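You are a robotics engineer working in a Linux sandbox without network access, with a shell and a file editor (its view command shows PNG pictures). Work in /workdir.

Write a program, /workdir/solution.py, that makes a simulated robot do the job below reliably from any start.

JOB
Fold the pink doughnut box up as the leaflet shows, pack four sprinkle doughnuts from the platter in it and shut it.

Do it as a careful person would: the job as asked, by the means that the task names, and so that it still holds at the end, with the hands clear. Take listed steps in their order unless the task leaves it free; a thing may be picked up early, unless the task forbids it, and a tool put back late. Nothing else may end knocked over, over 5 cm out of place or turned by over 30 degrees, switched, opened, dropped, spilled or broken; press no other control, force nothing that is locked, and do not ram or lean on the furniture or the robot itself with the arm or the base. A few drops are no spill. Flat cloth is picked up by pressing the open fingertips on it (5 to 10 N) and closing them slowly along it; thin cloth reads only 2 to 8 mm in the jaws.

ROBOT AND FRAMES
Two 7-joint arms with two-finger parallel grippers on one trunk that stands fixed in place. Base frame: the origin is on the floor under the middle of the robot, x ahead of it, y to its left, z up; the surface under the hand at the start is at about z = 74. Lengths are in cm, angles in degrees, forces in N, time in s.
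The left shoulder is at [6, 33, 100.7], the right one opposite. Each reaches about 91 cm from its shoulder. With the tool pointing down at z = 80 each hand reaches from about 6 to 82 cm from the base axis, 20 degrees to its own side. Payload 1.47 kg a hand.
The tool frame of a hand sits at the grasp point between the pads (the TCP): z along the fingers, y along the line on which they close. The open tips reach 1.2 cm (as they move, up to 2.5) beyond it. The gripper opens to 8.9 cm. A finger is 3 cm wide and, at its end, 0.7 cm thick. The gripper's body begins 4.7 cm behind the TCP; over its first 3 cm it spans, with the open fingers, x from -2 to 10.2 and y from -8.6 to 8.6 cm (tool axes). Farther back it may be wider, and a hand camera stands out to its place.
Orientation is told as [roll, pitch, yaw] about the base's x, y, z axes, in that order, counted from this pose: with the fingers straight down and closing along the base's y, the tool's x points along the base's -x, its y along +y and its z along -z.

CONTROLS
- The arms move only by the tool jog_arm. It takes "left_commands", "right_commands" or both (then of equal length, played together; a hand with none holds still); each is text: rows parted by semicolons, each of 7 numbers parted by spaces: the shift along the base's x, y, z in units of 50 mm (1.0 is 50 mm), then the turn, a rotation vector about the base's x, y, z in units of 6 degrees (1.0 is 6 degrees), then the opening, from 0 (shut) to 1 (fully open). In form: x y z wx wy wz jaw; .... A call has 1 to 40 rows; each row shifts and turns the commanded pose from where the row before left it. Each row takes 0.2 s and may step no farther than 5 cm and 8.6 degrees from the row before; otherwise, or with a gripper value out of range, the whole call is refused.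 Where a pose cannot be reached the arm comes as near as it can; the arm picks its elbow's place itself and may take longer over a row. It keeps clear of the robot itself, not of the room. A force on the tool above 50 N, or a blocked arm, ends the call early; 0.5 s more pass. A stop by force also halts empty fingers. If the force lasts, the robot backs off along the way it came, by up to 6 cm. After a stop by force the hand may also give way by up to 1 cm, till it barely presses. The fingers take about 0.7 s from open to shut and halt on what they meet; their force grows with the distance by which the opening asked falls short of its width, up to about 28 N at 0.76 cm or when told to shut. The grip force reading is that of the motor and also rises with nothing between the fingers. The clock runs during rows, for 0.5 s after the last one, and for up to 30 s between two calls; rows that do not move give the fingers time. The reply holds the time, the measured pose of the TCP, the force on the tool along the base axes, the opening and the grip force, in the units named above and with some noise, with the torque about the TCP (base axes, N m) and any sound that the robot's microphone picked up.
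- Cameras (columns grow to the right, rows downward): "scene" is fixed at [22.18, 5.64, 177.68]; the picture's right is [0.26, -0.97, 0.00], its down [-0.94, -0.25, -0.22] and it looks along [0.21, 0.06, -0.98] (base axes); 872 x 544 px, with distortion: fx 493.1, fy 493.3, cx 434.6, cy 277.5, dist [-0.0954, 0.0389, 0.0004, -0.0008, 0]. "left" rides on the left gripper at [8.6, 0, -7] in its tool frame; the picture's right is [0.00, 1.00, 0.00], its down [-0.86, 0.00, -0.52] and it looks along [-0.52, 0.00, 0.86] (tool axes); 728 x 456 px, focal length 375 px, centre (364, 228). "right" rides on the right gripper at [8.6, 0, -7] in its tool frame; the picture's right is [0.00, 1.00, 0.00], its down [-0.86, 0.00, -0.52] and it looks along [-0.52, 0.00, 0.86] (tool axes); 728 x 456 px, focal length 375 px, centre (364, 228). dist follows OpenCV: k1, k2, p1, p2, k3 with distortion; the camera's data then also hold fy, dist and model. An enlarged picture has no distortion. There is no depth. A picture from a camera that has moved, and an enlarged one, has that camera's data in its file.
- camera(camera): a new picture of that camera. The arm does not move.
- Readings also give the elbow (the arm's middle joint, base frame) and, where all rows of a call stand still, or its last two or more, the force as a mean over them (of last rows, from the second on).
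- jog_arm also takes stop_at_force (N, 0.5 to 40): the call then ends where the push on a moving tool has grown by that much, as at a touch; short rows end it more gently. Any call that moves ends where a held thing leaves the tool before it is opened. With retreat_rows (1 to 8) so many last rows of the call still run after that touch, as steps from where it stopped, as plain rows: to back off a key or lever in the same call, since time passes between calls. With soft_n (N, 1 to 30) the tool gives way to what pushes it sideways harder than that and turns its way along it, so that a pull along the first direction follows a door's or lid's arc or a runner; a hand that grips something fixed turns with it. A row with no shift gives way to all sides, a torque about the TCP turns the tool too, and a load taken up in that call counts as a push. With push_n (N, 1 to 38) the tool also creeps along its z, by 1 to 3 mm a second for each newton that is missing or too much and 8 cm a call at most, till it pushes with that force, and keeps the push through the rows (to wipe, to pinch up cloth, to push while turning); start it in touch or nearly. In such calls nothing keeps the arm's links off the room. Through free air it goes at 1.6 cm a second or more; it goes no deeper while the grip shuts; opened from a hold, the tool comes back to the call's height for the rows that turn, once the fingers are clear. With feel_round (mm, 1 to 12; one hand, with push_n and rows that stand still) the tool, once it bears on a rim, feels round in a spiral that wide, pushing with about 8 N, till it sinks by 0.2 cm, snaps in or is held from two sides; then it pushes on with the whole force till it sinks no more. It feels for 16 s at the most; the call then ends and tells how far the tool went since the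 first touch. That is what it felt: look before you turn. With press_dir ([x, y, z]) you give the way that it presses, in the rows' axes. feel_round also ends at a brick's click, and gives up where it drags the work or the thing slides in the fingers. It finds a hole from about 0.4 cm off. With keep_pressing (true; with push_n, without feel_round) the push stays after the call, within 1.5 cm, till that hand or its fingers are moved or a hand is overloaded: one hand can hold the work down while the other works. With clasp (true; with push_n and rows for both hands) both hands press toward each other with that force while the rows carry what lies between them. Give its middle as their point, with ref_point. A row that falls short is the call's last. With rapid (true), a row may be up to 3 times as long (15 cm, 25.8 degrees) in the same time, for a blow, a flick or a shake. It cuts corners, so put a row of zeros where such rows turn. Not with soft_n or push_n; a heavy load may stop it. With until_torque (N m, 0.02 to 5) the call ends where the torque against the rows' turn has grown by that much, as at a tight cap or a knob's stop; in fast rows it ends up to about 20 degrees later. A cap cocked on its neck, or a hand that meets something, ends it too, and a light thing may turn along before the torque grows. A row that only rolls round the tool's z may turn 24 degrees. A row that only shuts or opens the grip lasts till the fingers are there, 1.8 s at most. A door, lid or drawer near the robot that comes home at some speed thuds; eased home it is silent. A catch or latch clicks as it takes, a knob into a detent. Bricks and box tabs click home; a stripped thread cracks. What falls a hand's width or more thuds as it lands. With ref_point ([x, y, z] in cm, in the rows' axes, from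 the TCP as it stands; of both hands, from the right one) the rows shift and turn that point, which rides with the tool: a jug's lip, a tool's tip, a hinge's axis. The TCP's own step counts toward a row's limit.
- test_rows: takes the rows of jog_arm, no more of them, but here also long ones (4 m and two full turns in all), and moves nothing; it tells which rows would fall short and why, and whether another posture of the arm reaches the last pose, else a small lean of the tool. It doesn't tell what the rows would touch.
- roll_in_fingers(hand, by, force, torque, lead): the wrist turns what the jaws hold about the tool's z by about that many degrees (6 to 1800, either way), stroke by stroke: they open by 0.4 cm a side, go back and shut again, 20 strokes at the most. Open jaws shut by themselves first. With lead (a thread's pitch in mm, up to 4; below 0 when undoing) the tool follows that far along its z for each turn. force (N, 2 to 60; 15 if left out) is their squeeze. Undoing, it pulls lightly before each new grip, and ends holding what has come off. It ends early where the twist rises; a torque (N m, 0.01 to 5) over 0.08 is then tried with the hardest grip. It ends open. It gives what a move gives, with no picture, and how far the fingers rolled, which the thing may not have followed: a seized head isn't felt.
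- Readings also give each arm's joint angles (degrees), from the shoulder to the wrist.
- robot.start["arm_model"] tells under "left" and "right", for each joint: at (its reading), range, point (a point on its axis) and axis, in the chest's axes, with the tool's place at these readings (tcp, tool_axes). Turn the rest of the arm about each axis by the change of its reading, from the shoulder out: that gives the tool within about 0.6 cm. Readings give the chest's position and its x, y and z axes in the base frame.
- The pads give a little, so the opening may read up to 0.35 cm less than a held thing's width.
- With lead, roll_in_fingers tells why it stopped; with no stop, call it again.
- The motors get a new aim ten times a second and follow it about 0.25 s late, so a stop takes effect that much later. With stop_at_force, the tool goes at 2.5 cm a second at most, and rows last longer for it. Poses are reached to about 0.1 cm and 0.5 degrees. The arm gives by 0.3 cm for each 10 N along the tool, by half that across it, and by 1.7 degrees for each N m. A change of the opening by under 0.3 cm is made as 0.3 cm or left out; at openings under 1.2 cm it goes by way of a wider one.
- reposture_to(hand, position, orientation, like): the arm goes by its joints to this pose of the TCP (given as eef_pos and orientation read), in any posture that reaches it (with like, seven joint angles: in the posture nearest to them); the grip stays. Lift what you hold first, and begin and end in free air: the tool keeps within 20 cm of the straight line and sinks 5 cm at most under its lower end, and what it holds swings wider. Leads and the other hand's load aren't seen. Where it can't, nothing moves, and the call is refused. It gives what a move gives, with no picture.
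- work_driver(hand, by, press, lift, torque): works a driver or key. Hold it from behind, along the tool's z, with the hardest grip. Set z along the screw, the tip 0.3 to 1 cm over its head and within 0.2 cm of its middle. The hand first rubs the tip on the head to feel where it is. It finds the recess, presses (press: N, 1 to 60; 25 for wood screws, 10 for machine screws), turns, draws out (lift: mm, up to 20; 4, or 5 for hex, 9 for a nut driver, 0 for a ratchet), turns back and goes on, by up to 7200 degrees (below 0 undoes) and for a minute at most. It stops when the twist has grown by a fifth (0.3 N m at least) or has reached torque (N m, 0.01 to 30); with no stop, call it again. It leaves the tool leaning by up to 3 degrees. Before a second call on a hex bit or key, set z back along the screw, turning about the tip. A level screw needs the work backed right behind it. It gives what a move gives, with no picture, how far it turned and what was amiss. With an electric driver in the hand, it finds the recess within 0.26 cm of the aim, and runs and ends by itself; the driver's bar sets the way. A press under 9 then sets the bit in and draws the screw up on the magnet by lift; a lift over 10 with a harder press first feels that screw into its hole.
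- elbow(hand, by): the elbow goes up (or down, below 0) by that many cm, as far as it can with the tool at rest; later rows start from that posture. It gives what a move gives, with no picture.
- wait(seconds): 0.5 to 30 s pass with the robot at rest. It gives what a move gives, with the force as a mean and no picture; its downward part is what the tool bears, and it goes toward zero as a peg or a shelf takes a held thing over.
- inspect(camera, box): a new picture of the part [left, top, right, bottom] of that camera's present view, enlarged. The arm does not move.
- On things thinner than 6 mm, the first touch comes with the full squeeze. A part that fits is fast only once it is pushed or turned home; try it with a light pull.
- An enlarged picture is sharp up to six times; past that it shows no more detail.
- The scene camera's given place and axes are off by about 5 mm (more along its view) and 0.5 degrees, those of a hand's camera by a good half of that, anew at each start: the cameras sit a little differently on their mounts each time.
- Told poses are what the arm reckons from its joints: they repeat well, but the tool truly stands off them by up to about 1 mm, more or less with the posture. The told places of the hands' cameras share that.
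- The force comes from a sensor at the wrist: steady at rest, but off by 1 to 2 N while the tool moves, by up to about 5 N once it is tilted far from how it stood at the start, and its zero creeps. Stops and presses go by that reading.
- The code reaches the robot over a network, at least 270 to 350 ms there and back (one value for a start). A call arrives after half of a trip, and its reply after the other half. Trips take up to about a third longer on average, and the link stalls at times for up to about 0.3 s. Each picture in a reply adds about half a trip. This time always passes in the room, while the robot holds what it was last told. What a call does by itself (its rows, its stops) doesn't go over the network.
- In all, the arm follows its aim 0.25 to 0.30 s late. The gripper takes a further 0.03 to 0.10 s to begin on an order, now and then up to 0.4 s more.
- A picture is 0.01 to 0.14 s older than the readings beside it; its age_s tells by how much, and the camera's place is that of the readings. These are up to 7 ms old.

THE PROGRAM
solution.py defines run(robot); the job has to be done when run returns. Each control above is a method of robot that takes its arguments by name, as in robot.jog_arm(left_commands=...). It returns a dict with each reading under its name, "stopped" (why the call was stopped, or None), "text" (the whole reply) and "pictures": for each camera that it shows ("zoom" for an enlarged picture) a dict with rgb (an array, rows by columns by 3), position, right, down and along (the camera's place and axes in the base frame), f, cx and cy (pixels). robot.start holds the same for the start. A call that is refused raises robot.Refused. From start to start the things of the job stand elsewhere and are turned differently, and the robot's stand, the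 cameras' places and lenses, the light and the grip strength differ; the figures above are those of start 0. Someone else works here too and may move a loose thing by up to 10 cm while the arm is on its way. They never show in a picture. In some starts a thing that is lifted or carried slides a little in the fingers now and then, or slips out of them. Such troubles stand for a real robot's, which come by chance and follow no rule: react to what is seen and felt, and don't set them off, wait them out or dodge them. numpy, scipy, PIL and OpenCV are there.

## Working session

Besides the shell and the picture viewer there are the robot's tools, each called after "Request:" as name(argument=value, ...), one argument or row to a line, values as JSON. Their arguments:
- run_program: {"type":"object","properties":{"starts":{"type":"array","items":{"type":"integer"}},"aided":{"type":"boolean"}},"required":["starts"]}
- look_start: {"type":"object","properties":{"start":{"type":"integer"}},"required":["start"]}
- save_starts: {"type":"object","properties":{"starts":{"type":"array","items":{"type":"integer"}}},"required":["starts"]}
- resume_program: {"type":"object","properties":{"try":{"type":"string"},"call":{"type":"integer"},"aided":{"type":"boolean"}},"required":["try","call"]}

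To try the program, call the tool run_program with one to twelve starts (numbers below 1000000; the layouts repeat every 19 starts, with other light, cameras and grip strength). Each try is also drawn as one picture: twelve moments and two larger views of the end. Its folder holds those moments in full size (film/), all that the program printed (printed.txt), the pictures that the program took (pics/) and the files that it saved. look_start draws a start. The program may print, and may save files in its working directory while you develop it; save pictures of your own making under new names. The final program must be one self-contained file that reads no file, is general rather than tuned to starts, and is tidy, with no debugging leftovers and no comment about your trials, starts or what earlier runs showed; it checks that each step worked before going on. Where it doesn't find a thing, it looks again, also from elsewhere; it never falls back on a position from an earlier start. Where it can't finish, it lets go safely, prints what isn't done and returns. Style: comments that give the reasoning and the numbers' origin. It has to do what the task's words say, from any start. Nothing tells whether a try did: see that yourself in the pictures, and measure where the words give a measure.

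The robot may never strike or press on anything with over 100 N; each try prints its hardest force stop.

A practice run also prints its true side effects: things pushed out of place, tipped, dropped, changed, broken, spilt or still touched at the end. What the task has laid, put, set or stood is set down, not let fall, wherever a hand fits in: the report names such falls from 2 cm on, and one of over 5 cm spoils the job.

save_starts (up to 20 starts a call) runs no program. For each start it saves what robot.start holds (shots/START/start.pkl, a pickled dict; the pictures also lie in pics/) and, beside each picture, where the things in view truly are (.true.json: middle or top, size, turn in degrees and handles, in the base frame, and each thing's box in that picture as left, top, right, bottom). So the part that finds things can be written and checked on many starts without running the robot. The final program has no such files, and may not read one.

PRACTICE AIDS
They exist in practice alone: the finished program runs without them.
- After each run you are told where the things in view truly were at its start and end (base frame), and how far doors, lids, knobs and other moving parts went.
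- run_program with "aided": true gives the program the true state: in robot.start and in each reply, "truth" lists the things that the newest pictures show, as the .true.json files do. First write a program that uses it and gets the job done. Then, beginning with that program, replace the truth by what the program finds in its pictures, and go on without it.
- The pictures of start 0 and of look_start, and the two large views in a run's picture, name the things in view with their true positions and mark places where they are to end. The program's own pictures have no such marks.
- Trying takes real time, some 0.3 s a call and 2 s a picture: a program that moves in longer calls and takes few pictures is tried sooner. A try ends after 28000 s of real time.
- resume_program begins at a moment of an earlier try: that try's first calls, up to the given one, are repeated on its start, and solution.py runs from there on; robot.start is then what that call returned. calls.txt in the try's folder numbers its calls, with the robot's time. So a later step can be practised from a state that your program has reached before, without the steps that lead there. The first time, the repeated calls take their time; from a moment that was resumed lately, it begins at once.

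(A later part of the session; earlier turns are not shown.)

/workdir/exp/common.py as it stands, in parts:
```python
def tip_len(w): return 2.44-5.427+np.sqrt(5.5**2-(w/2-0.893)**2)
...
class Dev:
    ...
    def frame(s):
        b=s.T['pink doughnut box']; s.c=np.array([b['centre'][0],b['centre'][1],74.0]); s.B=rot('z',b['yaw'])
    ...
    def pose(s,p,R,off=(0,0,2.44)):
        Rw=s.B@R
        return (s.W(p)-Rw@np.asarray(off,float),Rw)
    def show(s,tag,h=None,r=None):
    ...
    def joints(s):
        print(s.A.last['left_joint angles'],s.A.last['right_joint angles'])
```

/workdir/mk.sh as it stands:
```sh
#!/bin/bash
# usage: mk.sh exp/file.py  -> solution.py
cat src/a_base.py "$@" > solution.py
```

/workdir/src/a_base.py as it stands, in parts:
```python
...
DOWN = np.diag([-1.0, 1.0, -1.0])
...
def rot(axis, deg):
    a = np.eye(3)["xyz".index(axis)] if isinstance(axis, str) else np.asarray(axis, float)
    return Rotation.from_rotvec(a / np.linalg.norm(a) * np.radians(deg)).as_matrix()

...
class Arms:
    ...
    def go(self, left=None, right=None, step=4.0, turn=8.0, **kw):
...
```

Request:
run_program(
  starts=[3],
  aided=true,
)

```text
start 3: the program ran to its end; ended at 95 s after 31 calls; force stops 0; side effects: doughnut box is still touched; picture: runs/010_start3/film.png
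truly, at the start (base frame, cm): pink doughnut box middle [44.5, 15.9, 74.1], turned 9.0 degrees; sprinkle doughnut middle [40.2, -16.9, 75.7], turned -81.0 degrees; pink doughnut box inside top [44.5, 16.1, 74.3], turned 9.0 degrees; sprinkle doughnut middle [50.7, -20.0, 75.7], turned -11.0 degrees; sprinkle doughnut middle [43.9, -23.6, 75.7], turned 59.0 degrees; sprinkle doughnut middle [47.1, -13.1, 75.7], turned -151.0 degrees; pink doughnut box front wall middle [46.2, 5.3, 74.1], turned to -0.0 degrees (shut 90.0, open 0.0); pink doughnut box wall top middle [46.7, 2.5, 74.1], turned to -0.0 degrees (shut 90.0, open 0.0); pink doughnut box left side middle [34.5, 14.3, 74.1], turned to -0.0 degrees (shut 90.0, open 0.0); pink doughnut box right side middle [54.6, 17.5, 74.1], turned to -0.0 degrees (shut 90.0, open 0.0); pink doughnut box left front ear middle [36.1, 3.7, 74.1], turned to -0.0 degrees (shut 90.0, open 0.0); pink doughnut box right front ear middle [56.3, 6.9, 74.1], turned to -0.0 degrees (shut 90.0, open 0.0); pink doughnut box inner wall middle [47.1, -0.3, 74.1], turned to 0.0 degrees (shut 90.0, open 0.0); platter middle [45.5, -18.4, 74.9], turned -151.0 degrees; pink doughnut box back wall middle [42.9, 26.5, 74.1], turned to -0.0 degrees (shut 90.0, open 0.0); pink doughnut box left back ear middle [32.8, 24.9, 74.1], turned to 0.0 degrees (shut 90.0, open 0.0)
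truly, at the end (base frame, cm): pink doughnut box middle [45.3, 16.1, 74.1], turned 9.0 degrees; sprinkle doughnut middle [40.2, -16.9, 75.7], turned -81.0 degrees; pink doughnut box inside top [45.2, 16.3, 74.3], turned 9.0 degrees; sprinkle doughnut middle [50.7, -20.0, 75.7], turned -11.0 degrees; sprinkle doughnut middle [43.9, -23.6, 75.7], turned 59.0 degrees; sprinkle doughnut middle [47.1, -13.1, 75.7], turned -151.0 degrees; pink doughnut box left side middle [35.2, 14.4, 74.2], turned to 0.1 degrees (shut 90.0, open 0.0); pink doughnut box right side middle [55.3, 17.8, 74.2], turned to 0.0 degrees (shut 90.0, open 0.0); pink doughnut box back wall middle [43.5, 26.7, 74.2], turned to 0.0 degrees (shut 90.0, open 0.0); pink doughnut box left front ear middle [36.9, 3.8, 74.2], turned to 0.0 degrees (shut 90.0, open 0.0); pink doughnut box front wall middle [47.0, 5.5, 74.2], turned to 0.0 degrees (shut 90.0, open 0.0); pink doughnut box left back ear middle [33.5, 25.0, 74.2], turned to 0.0 degrees (shut 90.0, open 0.0); pink doughnut box wall top middle [47.5, 2.7, 74.2], turned to -0.0 degrees (shut 90.0, open 0.0); pink doughnut box right front ear middle [57.1, 7.2, 74.2], turned to 0.0 degrees (shut 90.0, open 0.0); pink doughnut box inner wall middle [47.9, -0.1, 74.2], turned to -0.0 degrees (shut 90.0, open 0.0); pink doughnut box lid middle [41.9, 36.8, 74.2], turned to -0.0 degrees (shut 90.0, open 0.0)
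truly, parts that move: pink doughnut box front wall turns from 90 (shut) to 0 (open) degrees: -0 at the start, -0 to -0 on the way, 0 at the end; pink doughnut box wall top turns from 90 (shut) to 0 (open) degrees: -0 at the start, -0 to -0 on the way, -0 at the end; pink doughnut box left side turns from 90 (shut) to 0 (open) degrees: -0 at the start, -0 to 7.3 on the way, 0.1 at the end; pink doughnut box right side turns from 90 (shut) to 0 (open) degrees: -0 at the start, -0 to -0 on the way, 0 at the end; pink doughnut box left front ear turns from 90 (shut) to 0 (open) degrees: -0 at the start, -0 to -0 on the way, 0 at the end; pink doughnut box right front ear turns from 90 (shut) to 0 (open) degrees: -0 at the start, -0 to -0 on the way, 0 at the end; pink doughnut box inner wall turns from 90 (shut) to 0 (open) degrees: 0 at the start, 0 to 0 on the way, -0 at the end; pink doughnut box back wall turns from 90 (shut) to 0 (open) degrees: -0 at the start, -0 to -0 on the way, 0 at the end
ow lies on the row's line, as far along as the tool got
hold l tcp[2.58 2.6  2.95] F[-5.2  1.8 19.5] w0.00 box[ 0.1 -0.   0.1] y9 t0  
table r tcp[-9.21 -0.97  1.65] F[-0.2 -0.1  0.1] w8.88 box[ 0.1 -0.   0.1] y9 t0  stopped in row 7 (right hand): the force on the tool changed by as much as was asked; the commanded pose now lies on the row's line, as far along as the tool got
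    l tcp[2.6  2.59 2.95] F[-5.1  1.8 19.2] w0.00 box[ 0.1 -0.   0.1] y9 t0  stopped in row 7 (right hand): the force on the tool changed by as much as was asked; the commanded pose now lies on the row's line, as far along as the tool got
push r tcp[-8.35 -1.03  1.71] F[-2.9 -0.2  0.9] w8.88 box[0.  0.  0.1] y9 t0  
    l tcp[2.52 2.6  2.95] F[-4.8  1.7 19. ] w0.00 box[0.  0.  0.1] y9 t0  
arc10 r tcp[-8.01 -1.    2.47] F[-0.2  0.1 -0.3] w8.88 box[0.  0.  0.1] y9 t0 LS1 
push r tcp[-8.27 -1.04  1.63] F[-3.8 -0.4  0.7] w8.88 box[ 0.1 -0.   0.1] y9 t0 LS1 
    l tcp[2.6  2.59 2.95] F[-4.3  2.3 20.5] w0.00 box[ 0.1 -0.   0.1] y9 t0 LS1 
arc10 r tcp[-8.1  -1.09  2.25] F[-3.8 -1.1 -1.9] w8.88 box[ 0.2 -0.   0.1] y9 t0 LS7 
arc20 r tcp[-7.62 -1.07  3.22] F[ 0.2 -0.1  0. ] w8.88 box[ 0.2 -0.   0.1] y9 t0  
arc30 r tcp[-7.24 -1.01  3.95] F[ 0.2 -0.4  0. ] w8.88 box[ 0.2 -0.   0.1] y9 t0  
arc45 r tcp[-6.55 -1.09  4.91] F[ 0.2 -0.4  0. ] w8.88 box[ 0.2 -0.   0.1] y9 t0  
arc60 r tcp[-5.59 -1.03  5.65] F[-0.  -0.2  0.3] w8.88 box[ 0.2 -0.   0.1] y9 t0  
arc75 r tcp[-4.42 -0.99  5.82] F[-0.  -0.1 -0.1] w8.88 box[ 0.2 -0.   0.1] y9 t0  
arc90 r tcp[-3.34 -1.08  5.97] F[ 0.  -0.4 -0.1] w8.88 box[ 0.2 -0.   0.1] y9 t0  
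back r tcp[-6.42 -1.03  4.73] F[-0.  -0.1 -0.1] w8.88 box[ 0.3 -0.   0.1] y9 t0  
wait r tcp[-6.41 -1.03  4.71] F[ 0.1 -0.1  0.2] w8.88 box[ 0.3 -0.   0.1] y9 t0  
arc100 r tcp[-2.79 -0.94  6.07] F[-3.  -0.4 -0.5] w8.84 box[ 0.3 -0.   0.1] y9 t0  
back r tcp[-6.44 -1.03  4.67] F[ 0.3 -0.4  0.2] w8.88 box[ 0.3 -0.   0.1] y9 t0  
arc110 r tcp[-2.4  -0.81  5.93] F[-11.2  -3.2   4.1] w8.88 box[0.4 0.  0.1] y9 t0  
back r tcp[-6.41 -0.93  4.7 ] F[0.3 0.2 0.1] w8.88 box[0.4 0.  0.1] y9 t0  
arc120 r tcp[-1.91 -0.72  5.78] F[-17.4  -5.7   7.5] w8.84 box[0.6 0.1 0.1] y9 t0  
back r tcp[-6.41 -1.03  4.66] F[ 0.4 -0.1  0.1] w8.88 box[0.6 0.1 0.1] y9 t0  
arc130 r tcp[-0.85 -0.93  5.15] F[-10.6  -4.9   3.8] w8.84 box[0.7 0.2 0.1] y9 t0  
back r tcp[-6.39 -1.01  4.75] F[ 0.2 -0.1 -0.2] w8.88 box[0.7 0.2 0.1] y9 t0  
wait r tcp[-6.36 -1.03  4.74] F[ 0.   0.3 -0.1] w8.88 box[0.7 0.1 0.1] y9 t0
```

```bash
cd /workdir; cat > exp/e3.py <<'E'
def run(robot):
    D=Dev(robot); A=D.A
    RL=rot('x',-15)@rot('y',15)@rot('z',90)@DOWN; offL=(0,0,2.44)
    RR=rot('y',-6)@rot('z',-90)@DOWN
    off=(0,0.62,2.44); V=-3
    A.go(left=[D.pose([2,10,20],rot('z',90)@DOWN,offL)+(0,),D.pose([2,4,8],RL,offL)]); 
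    A.go(right=[D.pose([-13.5,V,20],RR,off)+(0,)]); 
    A.go(left=[D.pose([2,4,1.2],RL,offL)],right=[D.pose([-13.5,V,1.],RR,off)]); D.joints()
    A.go(left=[(None,)]*10,push_n=25,keep_pressing=True,press_dir=[0,0,-1]); D.show('hold','left')
    A.go(right=[D.pose([-13.5,V,-0.5],RR,off)],step=0.3,stop_at_force=2); 
    z0=(A.aim['right'][0]+A.aim['right'][1]@off)[2]-74; print(z0)
    z=z0
    def arc(a,L): return D.pose([-7.65-L*np.cos(np.radians(a)),V,z+L*np.sin(np.radians(a))],RR,off)
    for push in (0.4,0.6,0.8):
        D.frame()
        A.go(right=[D.pose([-13.5,V,2],RR,off),D.pose([-13.5,V,z],RR,off)]); 
        A.go(right=[arc(0,5.12),arc(0,5.12-push)]+[arc(a,5.12-push) for a in (4,10,18,27,36,45)]); D.show('arc45','right')
        A.go(right=[D.pose([-14,V,5],RR,off)]); D.show('off','right')
        if D.T['left side']['now']>10: break
    else: return
    A.go(right=[D.pose([-13.5,V,0.3],RR,off),arc(4,4.2)]); D.show('under','right')
    for b in (45,60,90,100,110,120,130):
        A.go(right=[arc(a,3.8) for a in range(15,b+1,5)]); D.show('arc%d'%b,'right')
        A.go(right=[arc(a,3.8) for a in range(b,4,-10)]); D.show('back','right')
    A.last=robot.wait(seconds=20); D.show('wait','right')
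    robot.camera(camera='left')
E
./mk.sh exp/common.py exp/e3.py
```

```text
(no output)
```

Request:
run_program(
  starts=[3],
  aided=true,
)

```text
start 3: the program ran to its end; ended at 30 s after 14 calls; force stops 0; side effects: doughnut box is still touched; picture: runs/011_start3/film.png
truly, at the start (base frame, cm): pink doughnut box middle [44.5, 15.9, 74.1], turned 9.0 degrees; sprinkle doughnut middle [40.2, -16.9, 75.7], turned -81.0 degrees; pink doughnut box inside top [44.5, 16.1, 74.3], turned 9.0 degrees; sprinkle doughnut middle [50.7, -20.0, 75.7], turned -11.0 degrees; sprinkle doughnut middle [43.9, -23.6, 75.7], turned 59.0 degrees; sprinkle doughnut middle [47.1, -13.1, 75.7], turned -151.0 degrees; pink doughnut box front wall middle [46.2, 5.3, 74.1], turned to -0.0 degrees (shut 90.0, open 0.0); pink doughnut box wall top middle [46.7, 2.5, 74.1], turned to -0.0 degrees (shut 90.0, open 0.0); pink doughnut box left side middle [34.5, 14.3, 74.1], turned to -0.0 degrees (shut 90.0, open 0.0); pink doughnut box right side middle [54.6, 17.5, 74.1], turned to -0.0 degrees (shut 90.0, open 0.0); pink doughnut box left front ear middle [36.1, 3.7, 74.1], turned to -0.0 degrees (shut 90.0, open 0.0); pink doughnut box right front ear middle [56.3, 6.9, 74.1], turned to -0.0 degrees (shut 90.0, open 0.0); pink doughnut box inner wall middle [47.1, -0.3, 74.1], turned to 0.0 degrees (shut 90.0, open 0.0); platter middle [45.5, -18.4, 74.9], turned -151.0 degrees; pink doughnut box back wall middle [42.9, 26.5, 74.1], turned to -0.0 degrees (shut 90.0, open 0.0); pink doughnut box left back ear middle [32.8, 24.9, 74.1], turned to 0.0 degrees (shut 90.0, open 0.0)
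truly, at the end (base frame, cm): pink doughnut box middle [44.8, 15.9, 74.1], turned 9.0 degrees; sprinkle doughnut middle [40.2, -16.9, 75.7], turned -81.0 degrees; pink doughnut box inside top [44.8, 16.1, 74.3], turned 9.0 degrees; sprinkle doughnut middle [50.7, -20.0, 75.7], turned -11.0 degrees; sprinkle doughnut middle [43.9, -23.6, 75.7], turned 59.0 degrees; sprinkle doughnut middle [47.1, -13.1, 75.7], turned -151.0 degrees; pink doughnut box back wall middle [43.2, 26.5, 74.1], turned to 0.0 degrees (shut 90.0, open 0.0); pink doughnut box left side middle [34.7, 14.3, 74.1], turned to 0.0 degrees (shut 90.0, open 0.0); pink doughnut box right side middle [54.9, 17.5, 74.2], turned to 0.0 degrees (shut 90.0, open 0.0); pink doughnut box right back ear middle [53.2, 28.0, 74.2], turned to 0.0 degrees (shut 90.0, open 0.0); pink doughnut box left front ear middle [36.3, 3.7, 74.2], turned to 0.0 degrees (shut 90.0, open 0.0); pink doughnut box left back ear middle [33.1, 24.9, 74.2], turned to 0.1 degrees (shut 90.0, open 0.0); pink doughnut box front wall middle [46.4, 5.3, 74.2], turned to 0.0 degrees (shut 90.0, open 0.0); pink doughnut box lid middle [41.6, 36.6, 74.2], turned to -0.0 degrees (shut 90.0, open 0.0); pink doughnut box right front ear middle [56.5, 6.8, 74.2], turned to -0.0 degrees (shut 90.0, open 0.0); pink doughnut box right lid wing middle [50.6, 38.3, 74.2], turned to 0.0 degrees (shut 90.0, open 0.0)
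truly, parts that move: pink doughnut box front wall turns from 90 (shut) to 0 (open) degrees: -0 at the start, -0 to -0 on the way, 0 at the end; pink doughnut box wall top turns from 90 (shut) to 0 (open) degrees: -0 at the start, -0 to -0 on the way, 0 at the end; pink doughnut box left side turns from 90 (shut) to 0 (open) degrees: -0 at the start, -0 to -0 on the way, 0 at the end; pink doughnut box right side turns from 90 (shut) to 0 (open) degrees: -0 at the start, -0 to -0 on the way, 0 at the end; pink doughnut box left front ear turns from 90 (shut) to 0 (open) degrees: -0 at the start, -0 to -0 on the way, 0 at the end; pink doughnut box right front ear turns from 90 (shut) to 0 (open) degrees: -0 at the start, -0 to -0 on the way, -0 at the end; pink doughnut box inner wall turns from 90 (shut) to 0 (open) degrees: 0 at the start, 0 to 0 on the way, 0 at the end; pink doughnut box back wall turns from 90 (shut) to 0 (open) degrees: -0 at the start, -0 to -0 on the way, 0 at the end
[21.9, 18.0, -13.0, 129.1, 31.1, 48.1, -97.9] [82.5, 23.5, -20.7, 124.6, 6.3, 29.9, -40.5]
hold l tcp[2.67 4.58 2.94] F[-6.5  3.  23.3] w0.00 box[ 0.1 -0.   0.1] y9 t0  
0.11969914054344599
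arc45 r tcp[-11.79  -3.06   5.82] F[ 0.2 -0.1  0.2] w0.00 box[ 0.1 -0.   0.1] y9 t0  
off r tcp[-14.88  -3.11   7.26] F[ 0.1 -0.1  0. ] w0.00 box[ 0.1 -0.   0.1] y9 t0  
arc45 r tcp[-11.67  -3.05   5.67] F[ 0.1 -0.1  0.1] w0.00 box[0.  0.  0.1] y9 t0  
off r tcp[-14.87  -3.03   7.3 ] F[-0.1 -0.2 -0.1] w0.00 box[0.  0.  0.1] y9 t0  
arc45 r tcp[-11.59  -3.09   5.55] F[ 0.2 -0.3  0.1] w0.00 box[ 0.1 -0.   0.1] y9 t0  
off r tcp[-14.86  -2.98   7.35] F[ 0.2 -0.  -0.1] w0.00 box[ 0.1 -0.   0.1] y9 t0
```

```bash
cd /workdir; cat > exp/e3.py <<'E'
def run(robot):
    D=Dev(robot); A=D.A
    RL=rot('x',-15)@rot('y',15)@rot('z',90)@DOWN; offL=(0,0,2.44)
    V=-3
    RR=rot('z',-90)@DOWN
    A.go(left=[D.pose([2,10,20],rot('z',90)@DOWN,offL)+(0,),D.pose([2,4,8],RL,offL)]); 
    A.go(right=[D.pose([-13.5,V,20],RR)+(0,)]); 
    A.go(left=[D.pose([2,4,1.2],RL,offL)]); 
    A.go(left=[(None,)]*10,push_n=25,keep_pressing=True,press_dir=[0,0,-1]); D.show('hold','left')
    for name,RR,off,jaw in [('shutback1',rot('y',-1)@rot('z',-90)@DOWN,(0,0.65,2.44),0),
                        ('open4',rot('y',-3.5)@rot('z',-90)@DOWN,(0,-4.44,1.2),1),
                        ('narrow0',DOWN,(-1.5,0,2.44),0)]:
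        A.go(right=[D.pose([-13.5,V,3],RR,off)+(jaw,)]+[(None,)]*3+[D.pose([-13.5,V,0.7],RR,off)])
        A.go(right=[D.pose([-13.5,V,-0.5],RR,off)],step=0.2,stop_at_force=2); 
        z=(A.aim['right'][0]+A.aim['right'][1]@off)[2]-74; print(name,z)
        def arc(a,L): return D.pose([-7.65-L*np.cos(np.radians(a)),V,z+L*np.sin(np.radians(a))],RR,off)
        for push in (0.45,0.8):
            D.frame()
            A.go(right=[D.pose([-13.5,V,2],RR,off),D.pose([-13.5,V,z],RR,off),(None,)]); 
            A.go(right=[arc(0,5.12),arc(0,5.12-push),(None,)]); D.show('push','right')
            A.go(right=[arc(a,5.12-push) for a in (3,7,12,18)]); D.show('arc18','right')
            A.go(right=[arc(a,5.12-push) for a in (24,30,37,45)]); D.show('arc45','right')
            A.go(right=[D.pose([-14,V,5],RR,off)]); D.show('off')
            if D.T['left side']['now']>3: break
        else: continue
        break
    else: return
    RR=rot('y',-30)@rot('z',-90)@DOWN; off=(0,0.65,2.44); z=0.15
    A.go(right=[D.pose([-14,V,3],RR,off)+(0,),(None,),(None,),D.pose([-14,V,0.9],RR,off)]); D.show('under','right')
    for b in (45,60,90,100,110,120,130):
        A.go(right=[arc(a,4) for a in range(15,b+1,5)]); D.show('arc%d'%b,'right')
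        A.go(right=[arc(a,4) for a in range(b,10,-10)]); D.show('back')
    A.last=robot.wait(seconds=20); D.show('wait','right')
    robot.camera(camera='left')
E
./mk.sh exp/common.py exp/e3.py
```

```text
(no output)
```

Request:
run_program(
  starts=[3],
  aided=true,
)

```text
start 3: the program ran to its end; ended at 72 s after 40 calls; force stops 0; side effects: doughnut box is still touched; picture: runs/012_start3/film.png
truly, at the start (base frame, cm): pink doughnut box middle [44.5, 15.9, 74.1], turned 9.0 degrees; sprinkle doughnut middle [40.2, -16.9, 75.7], turned -81.0 degrees; pink doughnut box inside top [44.5, 16.1, 74.3], turned 9.0 degrees; sprinkle doughnut middle [50.7, -20.0, 75.7], turned -11.0 degrees; sprinkle doughnut middle [43.9, -23.6, 75.7], turned 59.0 degrees; sprinkle doughnut middle [47.1, -13.1, 75.7], turned -151.0 degrees; pink doughnut box front wall middle [46.2, 5.3, 74.1], turned to -0.0 degrees (shut 90.0, open 0.0); pink doughnut box wall top middle [46.7, 2.5, 74.1], turned to -0.0 degrees (shut 90.0, open 0.0); pink doughnut box left side middle [34.5, 14.3, 74.1], turned to -0.0 degrees (shut 90.0, open 0.0); pink doughnut box right side middle [54.6, 17.5, 74.1], turned to -0.0 degrees (shut 90.0, open 0.0); pink doughnut box left front ear middle [36.1, 3.7, 74.1], turned to -0.0 degrees (shut 90.0, open 0.0); pink doughnut box right front ear middle [56.3, 6.9, 74.1], turned to -0.0 degrees (shut 90.0, open 0.0); pink doughnut box inner wall middle [47.1, -0.3, 74.1], turned to 0.0 degrees (shut 90.0, open 0.0); platter middle [45.5, -18.4, 74.9], turned -151.0 degrees; pink doughnut box back wall middle [42.9, 26.5, 74.1], turned to -0.0 degrees (shut 90.0, open 0.0); pink doughnut box left back ear middle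 [32.8, 24.9, 74.1], turned to 0.0 degrees (shut 90.0, open 0.0)
truly, at the end (base frame, cm): pink doughnut box middle [45.8, 15.9, 74.1], turned 12.0 degrees; sprinkle doughnut middle [40.2, -16.9, 75.7], turned -81.0 degrees; pink doughnut box inside top [45.7, 16.1, 74.3], turned 12.0 degrees; sprinkle doughnut middle [50.7, -20.0, 75.7], turned -11.0 degrees; sprinkle doughnut middle [43.9, -23.6, 75.7], turned 59.0 degrees; sprinkle doughnut middle [47.1, -13.1, 75.7], turned -151.0 degrees; pink doughnut box back wall middle [43.6, 26.4, 74.1], turned to 0.0 degrees (shut 90.0, open 0.0); pink doughnut box right side middle [55.8, 18.0, 74.2], turned to 0.0 degrees (shut 90.0, open 0.0); pink doughnut box left side middle [35.8, 13.9, 74.1], turned to 0.0 degrees (shut 90.0, open 0.0); pink doughnut box right back ear middle [53.6, 28.5, 74.2], turned to 0.0 degrees (shut 90.0, open 0.0); pink doughnut box left front ear middle [38.0, 3.3, 74.2], turned to 0.0 degrees (shut 90.0, open 0.0); pink doughnut box left back ear middle [33.6, 24.3, 74.2], turned to 0.0 degrees (shut 90.0, open 0.0); pink doughnut box front wall middle [48.0, 5.4, 74.2], turned to 0.0 degrees (shut 90.0, open 0.0); pink doughnut box lid middle [41.5, 36.4, 74.2], turned to -0.0 degrees (shut 90.0, open 0.0); pink doughnut box right front ear middle [58.0, 7.5, 74.2], turned to 0.0 degrees (shut 90.0, open 0.0); pink doughnut box right lid wing middle [50.4, 38.6, 74.2], turned to 0.0 degrees (shut 90.0, open 0.0)
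truly, parts that move: pink doughnut box front wall turns from 90 (shut) to 0 (open) degrees: -0 at the start, -0 to -0 on the way, 0 at the end; pink doughnut box wall top turns from 90 (shut) to 0 (open) degrees: -0 at the start, -0 to -0 on the way, 0 at the end; pink doughnut box left side turns from 90 (shut) to 0 (open) degrees: -0 at the start, -0 to 11.2 on the way, 0 at the end; pink doughnut box right side turns from 90 (shut) to 0 (open) degrees: -0 at the start, -0 to -0 on the way, 0 at the end; pink doughnut box left front ear turns from 90 (shut) to 0 (open) degrees: -0 at the start, -0 to -0 on the way, 0 at the end; pink doughnut box right front ear turns from 90 (shut) to 0 (open) degrees: -0 at the start, -0 to -0 on the way, 0 at the end; pink doughnut box inner wall turns from 90 (shut) to 0 (open) degrees: 0 at the start, 0 to 0 on the way, -0 at the end; pink doughnut box back wall turns from 90 (shut) to 0 (open) degrees: -0 at the start, -0 to -0 on the way, 0 at the end
hold l tcp[2.66 4.6  2.94] F[-7.5  3.1 25.8] w0.00 box[ 0.1 -0.   0.1] y9 t0  
shutback1 0.020510772997440085
push r tcp[-13.21  -3.05   2.45] F[-4.  -2.1  1.5] w0.00 box[ 0.1 -0.   0.1] y9 t0  
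arc18 r tcp[-12.76  -3.     3.88] F[-0.  -0.2  0. ] w0.00 box[ 0.2 -0.   0.1] y9 t0 LS0 
arc45 r tcp[-11.57  -3.02   5.73] F[-0.5  0.3  0. ] w0.00 box[ 0.2 -0.   0.1] y9 t0 LS0 
off box[ 0.2 -0.   0.1] y9 t0 LS0 
push r tcp[-13.05  -3.03   2.45] F[-7.4 -2.7  3.1] w0.00 box[ 0.3 -0.   0.1] y9 t0  
arc18 r tcp[-12.37  -3.02   3.76] F[-0.  -0.1 -0.2] w0.00 box[ 0.4 -0.1  0.1] y10 t0  
arc45 r tcp[-11.32  -2.97   5.52] F[-0.  -0.2  0. ] w0.00 box[ 0.4 -0.1  0.1] y10 t0  
off box[ 0.4 -0.1  0.1] y10 t0  
open4 0.06358026789462201
push r tcp[-8.31 -2.96  1.49] F[-5.  -1.8  1.8] w8.88 box[0.  0.  0.1] y10 t0  
arc18 r tcp[-7.71 -2.96  2.94] F[-0.  -0.1  0.1] w8.84 box[0.  0.  0.1] y10 t0  
arc45 r tcp[-6.55 -3.    4.87] F[-0.  -0.1 -0.2] w8.84 box[0.  0.  0.1] y10 t0  
off box[0.  0.  0.1] y10 t0  
push r tcp[-8.2  -2.96  1.44] F[-9.4 -2.4  3.7] w8.88 box[ 0.1 -0.   0.1] y10 t0  
arc18 r tcp[-7.95 -3.01  2.46] F[-8.1 -2.4 -1.7] w8.88 box[ 0.2 -0.   0.1] y10 t0 LS11 
arc45 r tcp[-6.35 -3.    4.54] F[0.  0.2 0.1] w8.84 box[ 0.3 -0.1  0.1] y11 t0  
off box[ 0.3 -0.1  0.1] y11 t0  
narrow0 -0.005217395498902988
push r tcp[-14.24  -3.06   2.47] F[-7.1 -1.7  3.5] w0.00 box[0.  0.  0.1] y11 t0  
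arc18 r tcp[-14.07  -3.11   3.44] F[-6.4 -0.9 -2.2] w0.00 box[0.  0.  0.1] y11 t0 LS11 
arc45 r tcp[-12.38  -3.03   5.72] F[-0.3  0.2  0.4] w0.00 box[0.  0.  0.1] y11 t0  
off box[0.  0.  0.1] y11 t0  
push r tcp[-14.11  -3.09   2.48] F[-12.   -4.2   6.2] w0.00 box[ 0.1 -0.   0.1] y11 t0  
arc18 r tcp[-13.9   -3.18   3.33] F[-9.4 -2.6 -1.4] w0.00 box[ 0.2 -0.   0.1] y11 t0 LS10 
arc45 r tcp[-12.2   -3.05   5.47] F[0. 0. 0.] w0.00 box[ 0.3 -0.1  0.1] y12 t0  
off box[ 0.3 -0.1  0.1] y12 t0
```

```bash
cd /workdir; cat > exp/e3.py <<'E'
def run(robot):
    D=Dev(robot); A=D.A
    RL=rot('x',-15)@rot('y',15)@rot('z',90)@DOWN; offL=(0,0,2.44)
    V=0
    RR,off,jaw=DOWN,(-1.5,0,2.44),0
    A.go(left=[D.pose([3,10,20],rot('z',90)@DOWN,offL)+(0,),D.pose([3,2,8],RL,offL)]); 
    A.go(right=[D.pose([-13.5,V,20],RR)+(0,)]); 
    A.go(left=[D.pose([3,2,1.2],RL,offL)]); 
    A.go(left=[(None,)]*10,push_n=36,keep_pressing=True,press_dir=[0,0,-1]); D.show('hold','left')
    A.go(right=[D.pose([-13.5,V,3],RR,off)+(jaw,)]+[(None,)]*3+[D.pose([-13.5,V,0.7],RR,off)])
    A.go(right=[D.pose([-13.5,V,-0.5],RR,off)],step=0.2,stop_at_force=2); 
    z=(A.aim['right'][0]+A.aim['right'][1]@off)[2]-74; D.joints()
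    def arc(a,L): return D.pose([-7.65-L*np.cos(np.radians(a)),V,z+L*np.sin(np.radians(a))],RR,off)
    for push,top in ((0.9,24),(0.9,32),(0.9,45),(1.3,35),(1.3,50),(1.3,70)):
        D.frame()
        A.go(right=[D.pose([-13.5,V,2],RR,off),D.pose([-13.5,V,z],RR,off),(None,)]); 
        A.go(right=[arc(0,5.12),arc(0,5.12-push),(None,),(None,)]+[arc(a,5.12-push) for a in np.linspace(0,top,6)[1:]]); D.show('arc%d'%top,'right')
        A.go(right=[D.pose([-14,V,5],RR,off)]); D.show('off')
        if D.T['left side']['now']>5: break
    robot.camera(camera='right')
E
./mk.sh exp/common.py exp/e3.py
```

```text
(no output)
```

Request:
run_program(
  starts=[3],
  aided=true,
)

```text
start 3: the program ran to its end; ended at 34 s after 16 calls; force stops 0; side effects: doughnut box is still touched; picture: runs/013_start3/film.png
truly, at the start (base frame, cm): pink doughnut box middle [44.5, 15.9, 74.1], turned 9.0 degrees; sprinkle doughnut middle [40.2, -16.9, 75.7], turned -81.0 degrees; pink doughnut box inside top [44.5, 16.1, 74.3], turned 9.0 degrees; sprinkle doughnut middle [50.7, -20.0, 75.7], turned -11.0 degrees; sprinkle doughnut middle [43.9, -23.6, 75.7], turned 59.0 degrees; sprinkle doughnut middle [47.1, -13.1, 75.7], turned -151.0 degrees; pink doughnut box front wall middle [46.2, 5.3, 74.1], turned to -0.0 degrees (shut 90.0, open 0.0); pink doughnut box wall top middle [46.7, 2.5, 74.1], turned to -0.0 degrees (shut 90.0, open 0.0); pink doughnut box left side middle [34.5, 14.3, 74.1], turned to -0.0 degrees (shut 90.0, open 0.0); pink doughnut box right side middle [54.6, 17.5, 74.1], turned to -0.0 degrees (shut 90.0, open 0.0); pink doughnut box left front ear middle [36.1, 3.7, 74.1], turned to -0.0 degrees (shut 90.0, open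 0.0); pink doughnut box right front ear middle [56.3, 6.9, 74.1], turned to -0.0 degrees (shut 90.0, open 0.0); pink doughnut box inner wall middle [47.1, -0.3, 74.1], turned to 0.0 degrees (shut 90.0, open 0.0); platter middle [45.5, -18.4, 74.9], turned -151.0 degrees; pink doughnut box back wall middle [42.9, 26.5, 74.1], turned to -0.0 degrees (shut 90.0, open 0.0); pink doughnut box left back ear middle [32.8, 24.9, 74.1], turned to 0.0 degrees (shut 90.0, open 0.0)
truly, at the end (base frame, cm): pink doughnut box middle [45.5, 16.0, 74.1], turned 9.0 degrees; sprinkle doughnut middle [40.2, -16.9, 75.7], turned -81.0 degrees; pink doughnut box inside top [45.5, 16.1, 74.3], turned 9.0 degrees; sprinkle doughnut middle [50.7, -20.0, 75.7], turned -11.0 degrees; sprinkle doughnut middle [43.9, -23.6, 75.7], turned 59.0 degrees; sprinkle doughnut middle [47.1, -13.1, 75.7], turned -151.0 degrees; pink doughnut box right side middle [55.6, 17.5, 74.2], turned to 0.0 degrees (shut 90.0, open 0.0); pink doughnut box left side middle [35.5, 14.4, 74.7], turned to 12.4 degrees (shut 90.0, open 0.0); pink doughnut box back wall middle [43.8, 26.6, 74.2], turned to 0.0 degrees (shut 90.0, open 0.0); pink doughnut box right back ear middle [53.9, 28.1, 74.2], turned to 0.1 degrees (shut 90.0, open 0.0); pink doughnut box left front ear middle [37.1, 3.8, 74.7], turned to 0.0 degrees (shut 90.0, open 0.0); pink doughnut box left back ear middle [33.8, 24.9, 74.7], turned to 0.0 degrees (shut 90.0, open 0.0); pink doughnut box front wall middle [47.2, 5.4, 74.2], turned to 0.0 degrees (shut 90.0, open 0.0); pink doughnut box right front ear middle [57.2, 6.9, 74.2], turned to 0.0 degrees (shut 90.0, open 0.0); pink doughnut box wall top middle [47.6, 2.5, 74.2], turned to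 -0.0 degrees (shut 90.0, open 0.0); pink doughnut box lid middle [42.2, 36.6, 74.2], turned to -0.0 degrees (shut 90.0, open 0.0)
truly, parts that move: pink doughnut box front wall turns from 90 (shut) to 0 (open) degrees: -0 at the start, -0 to -0 on the way, 0 at the end; pink doughnut box wall top turns from 90 (shut) to 0 (open) degrees: -0 at the start, -0 to -0 on the way, -0 at the end; pink doughnut box left side turns from 90 (shut) to 0 (open) degrees: -0 at the start, -0 to 34.4 on the way, 12.4 at the end; pink doughnut box right side turns from 90 (shut) to 0 (open) degrees: -0 at the start, -0 to -0 on the way, 0 at the end; pink doughnut box left front ear turns from 90 (shut) to 0 (open) degrees: -0 at the start, -0 to -0 on the way, 0 at the end; pink doughnut box right front ear turns from 90 (shut) to 0 (open) degrees: -0 at the start, -0 to -0 on the way, 0 at the end; pink doughnut box inner wall turns from 90 (shut) to 0 (open) degrees: 0 at the start, 0 to 0 on the way, 0 at the end; pink doughnut box back wall turns from 90 (shut) to 0 (open) degrees: -0 at the start, -0 to 0.1 on the way, 0 at the end
hold l tcp[3.71 2.58 2.93] F[-11.    4.8  35.1] w0.00 box[ 0.1 -0.   0.1] y9 t0  
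[21.9, 21.5, -11.0, 124.9, 31.2, 48.3, -95.5] [92.3, 31.7, -30.4, 115.5, 24.9, 39.0, -142.9]
arc24 r tcp[-13.09  -0.03   4.19] F[0.  0.1 0.5] w0.00 box[ 0.4 -0.1  0.1] y9 t0  
off box[ 0.4 -0.1  0.1] y9 t0  
arc32 r tcp[-12.72  -0.16   4.61] F[-0.3 -0.4 -1.2] w0.00 box[ 0.3 -0.   0.1] y9 t0 LS2 
off box[ 0.3 -0.   0.1] y9 t0 LS2 
arc45 r tcp[-13.12  -0.09   5.21] F[-15.6  -5.6   4.9] w0.00 box[0.2 0.1 0.1] y9 t0 LS34 
off box[0.2 0.1 0.1] y9 t0 LS12
```

```bash
cd /workdir; cat > exp/e4.py <<'E'
def run(robot):
    D=Dev(robot); A=D.A
    def P(u,z,tilt,w):   # inner pad's back tip edge at (u,z); tilt>0 leans to -u
        R=rot('y',-tilt)@rot('z',90)@DOWN
        return D.pose([u,0,z],R,(0,w/2+0.62,tip_len(w)))+(w/8.88,)
    def show(t):
        D.show(t+' g%.1f T%s o%s'%(A.last['left_finger_force'],(np.array(A.last['left_wrist_torque'])@D.B).round(2),A.last['left_orientation']),'left')
    A.go(right=[([40,-30,105],)],left=[D.pose([8,0,20],rot('z',90)@DOWN),P(5,2,0,7.6)])
    A.go(left=[P(5,0.8,0,7.6)]); 
    A.go(left=[P(5,-0.5,0,7.6)],step=0.2,stop_at_force=3); show('touch')
    A.go(left=[P(5,-0.2,0,7.6)]); show('p1')
    A.go(left=[P(5,-0.7,0,7.6)]); show('p2'); D.joints()
    for w in (7.25,6.9,6.55,6.2):
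        A.go(left=[P(5,-0.7,0,w)]); show('w%.2f'%w)
    for t in (4,8,14,22,30,40):
        if t in (22,40): w-=0.35
        A.go(left=[P(5,-0.7,t,w)],turn=4); show('t%d'%t)
    D.joints()
    A.go(left=[P(5,-0.2,t,8.5),(None,),P(4,3,t,8.5)],turn=4); show('off')
E
./mk.sh exp/common.py exp/e4.py
```

```text
(no output)
```

Request:
run_program(
  starts=[3],
  aided=true,
)

```text
start 3: the program ran to its end; ended at 27 s after 16 calls; force stops 0; side effects: none; picture: runs/014_start3/film.png
truly, at the start (base frame, cm): pink doughnut box middle [44.5, 15.9, 74.1], turned 9.0 degrees; sprinkle doughnut middle [40.2, -16.9, 75.7], turned -81.0 degrees; pink doughnut box inside top [44.5, 16.1, 74.3], turned 9.0 degrees; sprinkle doughnut middle [50.7, -20.0, 75.7], turned -11.0 degrees; sprinkle doughnut middle [43.9, -23.6, 75.7], turned 59.0 degrees; sprinkle doughnut middle [47.1, -13.1, 75.7], turned -151.0 degrees; pink doughnut box front wall middle [46.2, 5.3, 74.1], turned to -0.0 degrees (shut 90.0, open 0.0); pink doughnut box wall top middle [46.7, 2.5, 74.1], turned to -0.0 degrees (shut 90.0, open 0.0); pink doughnut box left side middle [34.5, 14.3, 74.1], turned to -0.0 degrees (shut 90.0, open 0.0); pink doughnut box right side middle [54.6, 17.5, 74.1], turned to -0.0 degrees (shut 90.0, open 0.0); pink doughnut box left front ear middle [36.1, 3.7, 74.1], turned to -0.0 degrees (shut 90.0, open 0.0); pink doughnut box right front ear middle [56.3, 6.9, 74.1], turned to -0.0 degrees (shut 90.0, open 0.0); pink doughnut box inner wall middle [47.1, -0.3, 74.1], turned to 0.0 degrees (shut 90.0, open 0.0); platter middle [45.5, -18.4, 74.9], turned -151.0 degrees; pink doughnut box back wall middle [42.9, 26.5, 74.1], turned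 to -0.0 degrees (shut 90.0, open 0.0); pink doughnut box left back ear middle [32.8, 24.9, 74.1], turned to 0.0 degrees (shut 90.0, open 0.0)
truly, at the end (base frame, cm): pink doughnut box middle [43.6, 15.9, 74.2], turned 8.0 degrees; sprinkle doughnut middle [40.2, -16.9, 75.7], turned -81.0 degrees; pink doughnut box inside top [43.6, 16.1, 74.3], turned 8.0 degrees; sprinkle doughnut middle [50.7, -20.0, 75.7], turned -11.0 degrees; sprinkle doughnut middle [43.9, -23.6, 75.7], turned 59.0 degrees; sprinkle doughnut middle [47.1, -13.1, 75.7], turned -151.0 degrees; pink doughnut box right side middle [53.7, 17.4, 74.2], turned to 1.4 degrees (shut 90.0, open 0.0); pink doughnut box right back ear middle [52.1, 28.0, 74.2], turned to 0.0 degrees (shut 90.0, open 0.0); pink doughnut box right front ear middle [55.3, 6.8, 74.2], turned to -0.0 degrees (shut 90.0, open 0.0); pink doughnut box back wall middle [42.1, 26.5, 74.2], turned to 0.0 degrees (shut 90.0, open 0.0); pink doughnut box front wall middle [45.2, 5.3, 74.2], turned to 0.0 degrees (shut 90.0, open 0.0); pink doughnut box wall top middle [45.6, 2.5, 74.2], turned to -0.0 degrees (shut 90.0, open 0.0); pink doughnut box left side middle [33.5, 14.4, 74.2], turned to 0.0 degrees (shut 90.0, open 0.0); pink doughnut box inner wall middle [46.0, -0.4, 74.2], turned to -0.0 degrees (shut 90.0, open 0.0); pink doughnut box left front ear middle [35.1, 3.8, 74.2], turned to 0.0 degrees (shut 90.0, open 0.0); pink doughnut box right lid wing middle [49.6, 38.3, 74.2], turned to 0.0 degrees (shut 90.0, open 0.0)
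truly, parts that move: pink doughnut box front wall turns from 90 (shut) to 0 (open) degrees: -0 at the start, -0 to -0 on the way, 0 at the end; pink doughnut box wall top turns from 90 (shut) to 0 (open) degrees: -0 at the start, -0 to -0 on the way, -0 at the end; pink doughnut box left side turns from 90 (shut) to 0 (open) degrees: -0 at the start, -0 to -0 on the way, 0 at the end; pink doughnut box right side turns from 90 (shut) to 0 (open) degrees: -0 at the start, -0 to 10.7 on the way, 1.4 at the end; pink doughnut box left front ear turns from 90 (shut) to 0 (open) degrees: -0 at the start, -0 to -0 on the way, 0 at the end; pink doughnut box right front ear turns from 90 (shut) to 0 (open) degrees: -0 at the start, -0 to -0 on the way, -0 at the end; pink doughnut box inner wall turns from 90 (shut) to 0 (open) degrees: 0 at the start, 0 to 0 on the way, -0 at the end; pink doughnut box back wall turns from 90 (shut) to 0 (open) degrees: -0 at the start, -0 to -0 on the way, 0 at the end
touch g1.3 T[-0.02  0.05  0.  ] o[0.0, -0.1, 99.1] l tcp[ 9.42 -0.    2.02] F[-0.5  0.2  1.1] w7.60 box[0.  0.  0.1] y9 t0  stopped in row 6 (left hand): the force on the tool changed by as much as was asked; the commanded pose now lies on the row's line, as far along as the tool got
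p1 g4.2 T[ 0.01  0.38 -0.04] o[0.3, 0.0, 99.1] l tcp[ 9.45 -0.01  1.9 ] F[-2.2  2.   9. ] w7.76 box[0.  0.  0.1] y9 t0  
p2 g8.6 T[ 0.07  0.7  -0.04] o[0.9, 0.3, 99.0] l tcp[ 9.41 -0.01  1.71] F[-5.4  3.  16.1] w7.96 box[ 0.1 -0.   0.1] y9 t0  
[29.5, 26.7, -11.7, 120.1, 10.3, 34.8, -70.4] [69.1, -44.0, -45.0, 127.0, -29.5, 87.6, -145.3]
w7.25 g8.5 T[0.05 0.71 0.01] o[0.9, 0.4, 98.9] l tcp[ 9.37 -0.09  1.9 ] F[-3.8  2.  16.6] w7.44 box[ 0.3 -0.   0.1] y9 t0 RS1 
w6.90 g8.0 T[ 0.01  0.56 -0.09] o[0.5, 0.2, 98.9] l tcp[ 9.46 -0.09  2.07] F[ 0.3  1.5 14.5] w7.12 box[ 0.3 -0.   0.1] y9 t0 RS2 
w6.55 g10.9 T[ 0.04  0.46 -0.13] o[-0.2, 0.4, 99.0] l tcp[ 9.48 -0.08  2.16] F[ 4.1  1.8 14. ] w6.88 box[ 0.2 -0.   0.1] y9 t0 RS3 
w6.20 g9.9 T[ 0.08  0.37 -0.08] o[-0.2, 0.5, 99.2] l tcp[ 9.39 -0.11  2.23] F[ 5.5  1.3 12.8] w6.47 box[-0.1  0.   0.1] y9 t0 RS2 
t4 g9.9 T[-0.04  0.41 -0.07] o[-3.9, 0.3, 99.2] l tcp[ 9.09 -0.1   2.43] F[ 5.2  1.3 11.9] w6.47 box[-0.3 -0.1  0.1] y9 t0 RS6 
t8 g9.6 T[ 0.09  0.41 -0.1 ] o[-7.8, 0.4, 99.2] l tcp[ 8.87 -0.14  2.62] F[ 3.6  1.  11.9] w6.47 box[-0.4 -0.   0.1] y9 t0 RS11 
t14 g0.1 T[-0.01  0.    0.  ] o[-13.7, 0.2, 99.0] l tcp[ 8.07 -0.1   2.52] F[0.3 0.1 2.6] w6.12 box[-0.4 -0.   0.1] y9 t0 RS1 stopped in row 2 (left hand): the held thing left the tool; the commanded pose is now the measured one
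t22 g0.0 T[ 0.02 -0.01  0.  ] o[-22.1, 0.0, 99.0] l tcp[ 7.44 -0.06  2.57] F[-0.6  0.4  3.5] w5.95 box[-0.4  0.1  0.1] y9 t0 RS1 
t30 g0.7 T[-0.02  0.05 -0.02] o[-29.7, 0.1, 99.0] l tcp[ 6.95 -0.01  2.9 ] F[-1.2 -0.   4.4] w5.95 box[-0.5  0.1  0.1] y9 t0 RS1 
t40 g0.1 T[-0.05  0.06 -0.03] o[-39.8, -0.1, 99.0] l tcp[6.14 0.01 3.1 ] F[-0.6 -0.3  4.9] w5.64 box[-0.6  0.1  0.1] y9 t0 RS1 
[86.6, 38.4, -55.9, 150.9, 0.5, -21.0, -36.7] [69.1, -44.0, -45.0, 127.0, -29.5, 87.6, -145.3]
off g0.2 T[-0.03 -0.02 -0.03] o[-39.7, -0.1, 98.9] l tcp[6.86 0.01 7.11] F[-1.5  0.3  1.7] w8.55 box[-0.9  0.1  0.2] y8 t0 RS1
```

```bash
cd /workdir; cat > exp/e4.py <<'E'
def run(robot):
    D=Dev(robot); A=D.A
    d=3.0; L=5.12; H=7.65
    def P(s,z,tilt,w,ask=None):   # inner pad's back tip edge at (s,z); tilt>0 leans inward
        R=rot('y',-tilt)@rot('z',90)@DOWN
        return D.pose([H+s,0,z],R,(0,w/2+0.62,tip_len(w)))+((w if ask is None else ask)/8.88,)
    def show(t):
        D.show(t+' g%.1f T%s o%s'%(A.last['left_finger_force'],(np.array(A.last['left_wrist_torque'])@D.B).round(2),A.last['left_orientation']),'left')
    def chord(a):
        a=np.radians(a); x=d+L*np.cos(a)+0.1*np.sin(a); z=L*np.sin(a)-0.1*np.cos(a)-0.155
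        return np.degrees(np.arctan2(z,x)),np.hypot(x,z)-0.62
    A.go(right=[([40,-30,105],)],left=[D.pose([8,0,20],rot('z',90)@DOWN),P(-d-0.3,2,-1.5,8.4)])
    A.go(left=[P(-d-0.3,0.8,-1.5,8.4)]); 
    A.go(left=[P(-d-0.3,-0.5,-1.5,8.4)],step=0.2,stop_at_force=3); show('touch')
    A.go(left=[P(-d,0.25,-1.5,7.5),(None,),(None,)]); show('close')
    PR=dict(push_n=35,press_dir=[0,0,-1])
    way=[P(-d,0.25,-1.0,7.5,7.1)]+[(None,)]*4+[P(-d,0.25,0,7.5,6.7)]+[(None,)]*3
    for a in range(5,66,5):
        t,w=chord(a); way.append(P(-d,0.25,t+2.5,w,w-0.8))
    A.go(left=way,**PR); show('lift'); print(t,w); D.joints()
    A.last=robot.wait(seconds=0.5); show('wait')
    A.go(left=[P(-d,0.3,t,8.6),(None,),P(-d,0.5,0,8.6)],turn=6); show('off')
    if D.T['right side']['now']<25: return
    for top in (25,30,35):
        way=[P(-d,0.3,0,8.6)]+[(None,)]*3
        for t,w in ((0,7),(2,6),(5,5),(8,4),(12,3.2),(top/2+7,2.7),(top,2.4)): way+=[P(-d,0.3,t,w,w-0.2)]
        way+=[(None,)]*2
        A.go(left=way,turn=4,push_n=20,press_dir=[0,0,-1]); show('over%d'%top)
        A.go(left=[P(-d,0.4,top,6),P(-d,0.5,0,8.6)],turn=6); show('off')
    A.last=robot.wait(seconds=20); show('wait')
E
./mk.sh exp/common.py exp/e4.py
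```

```text
(no output)
```

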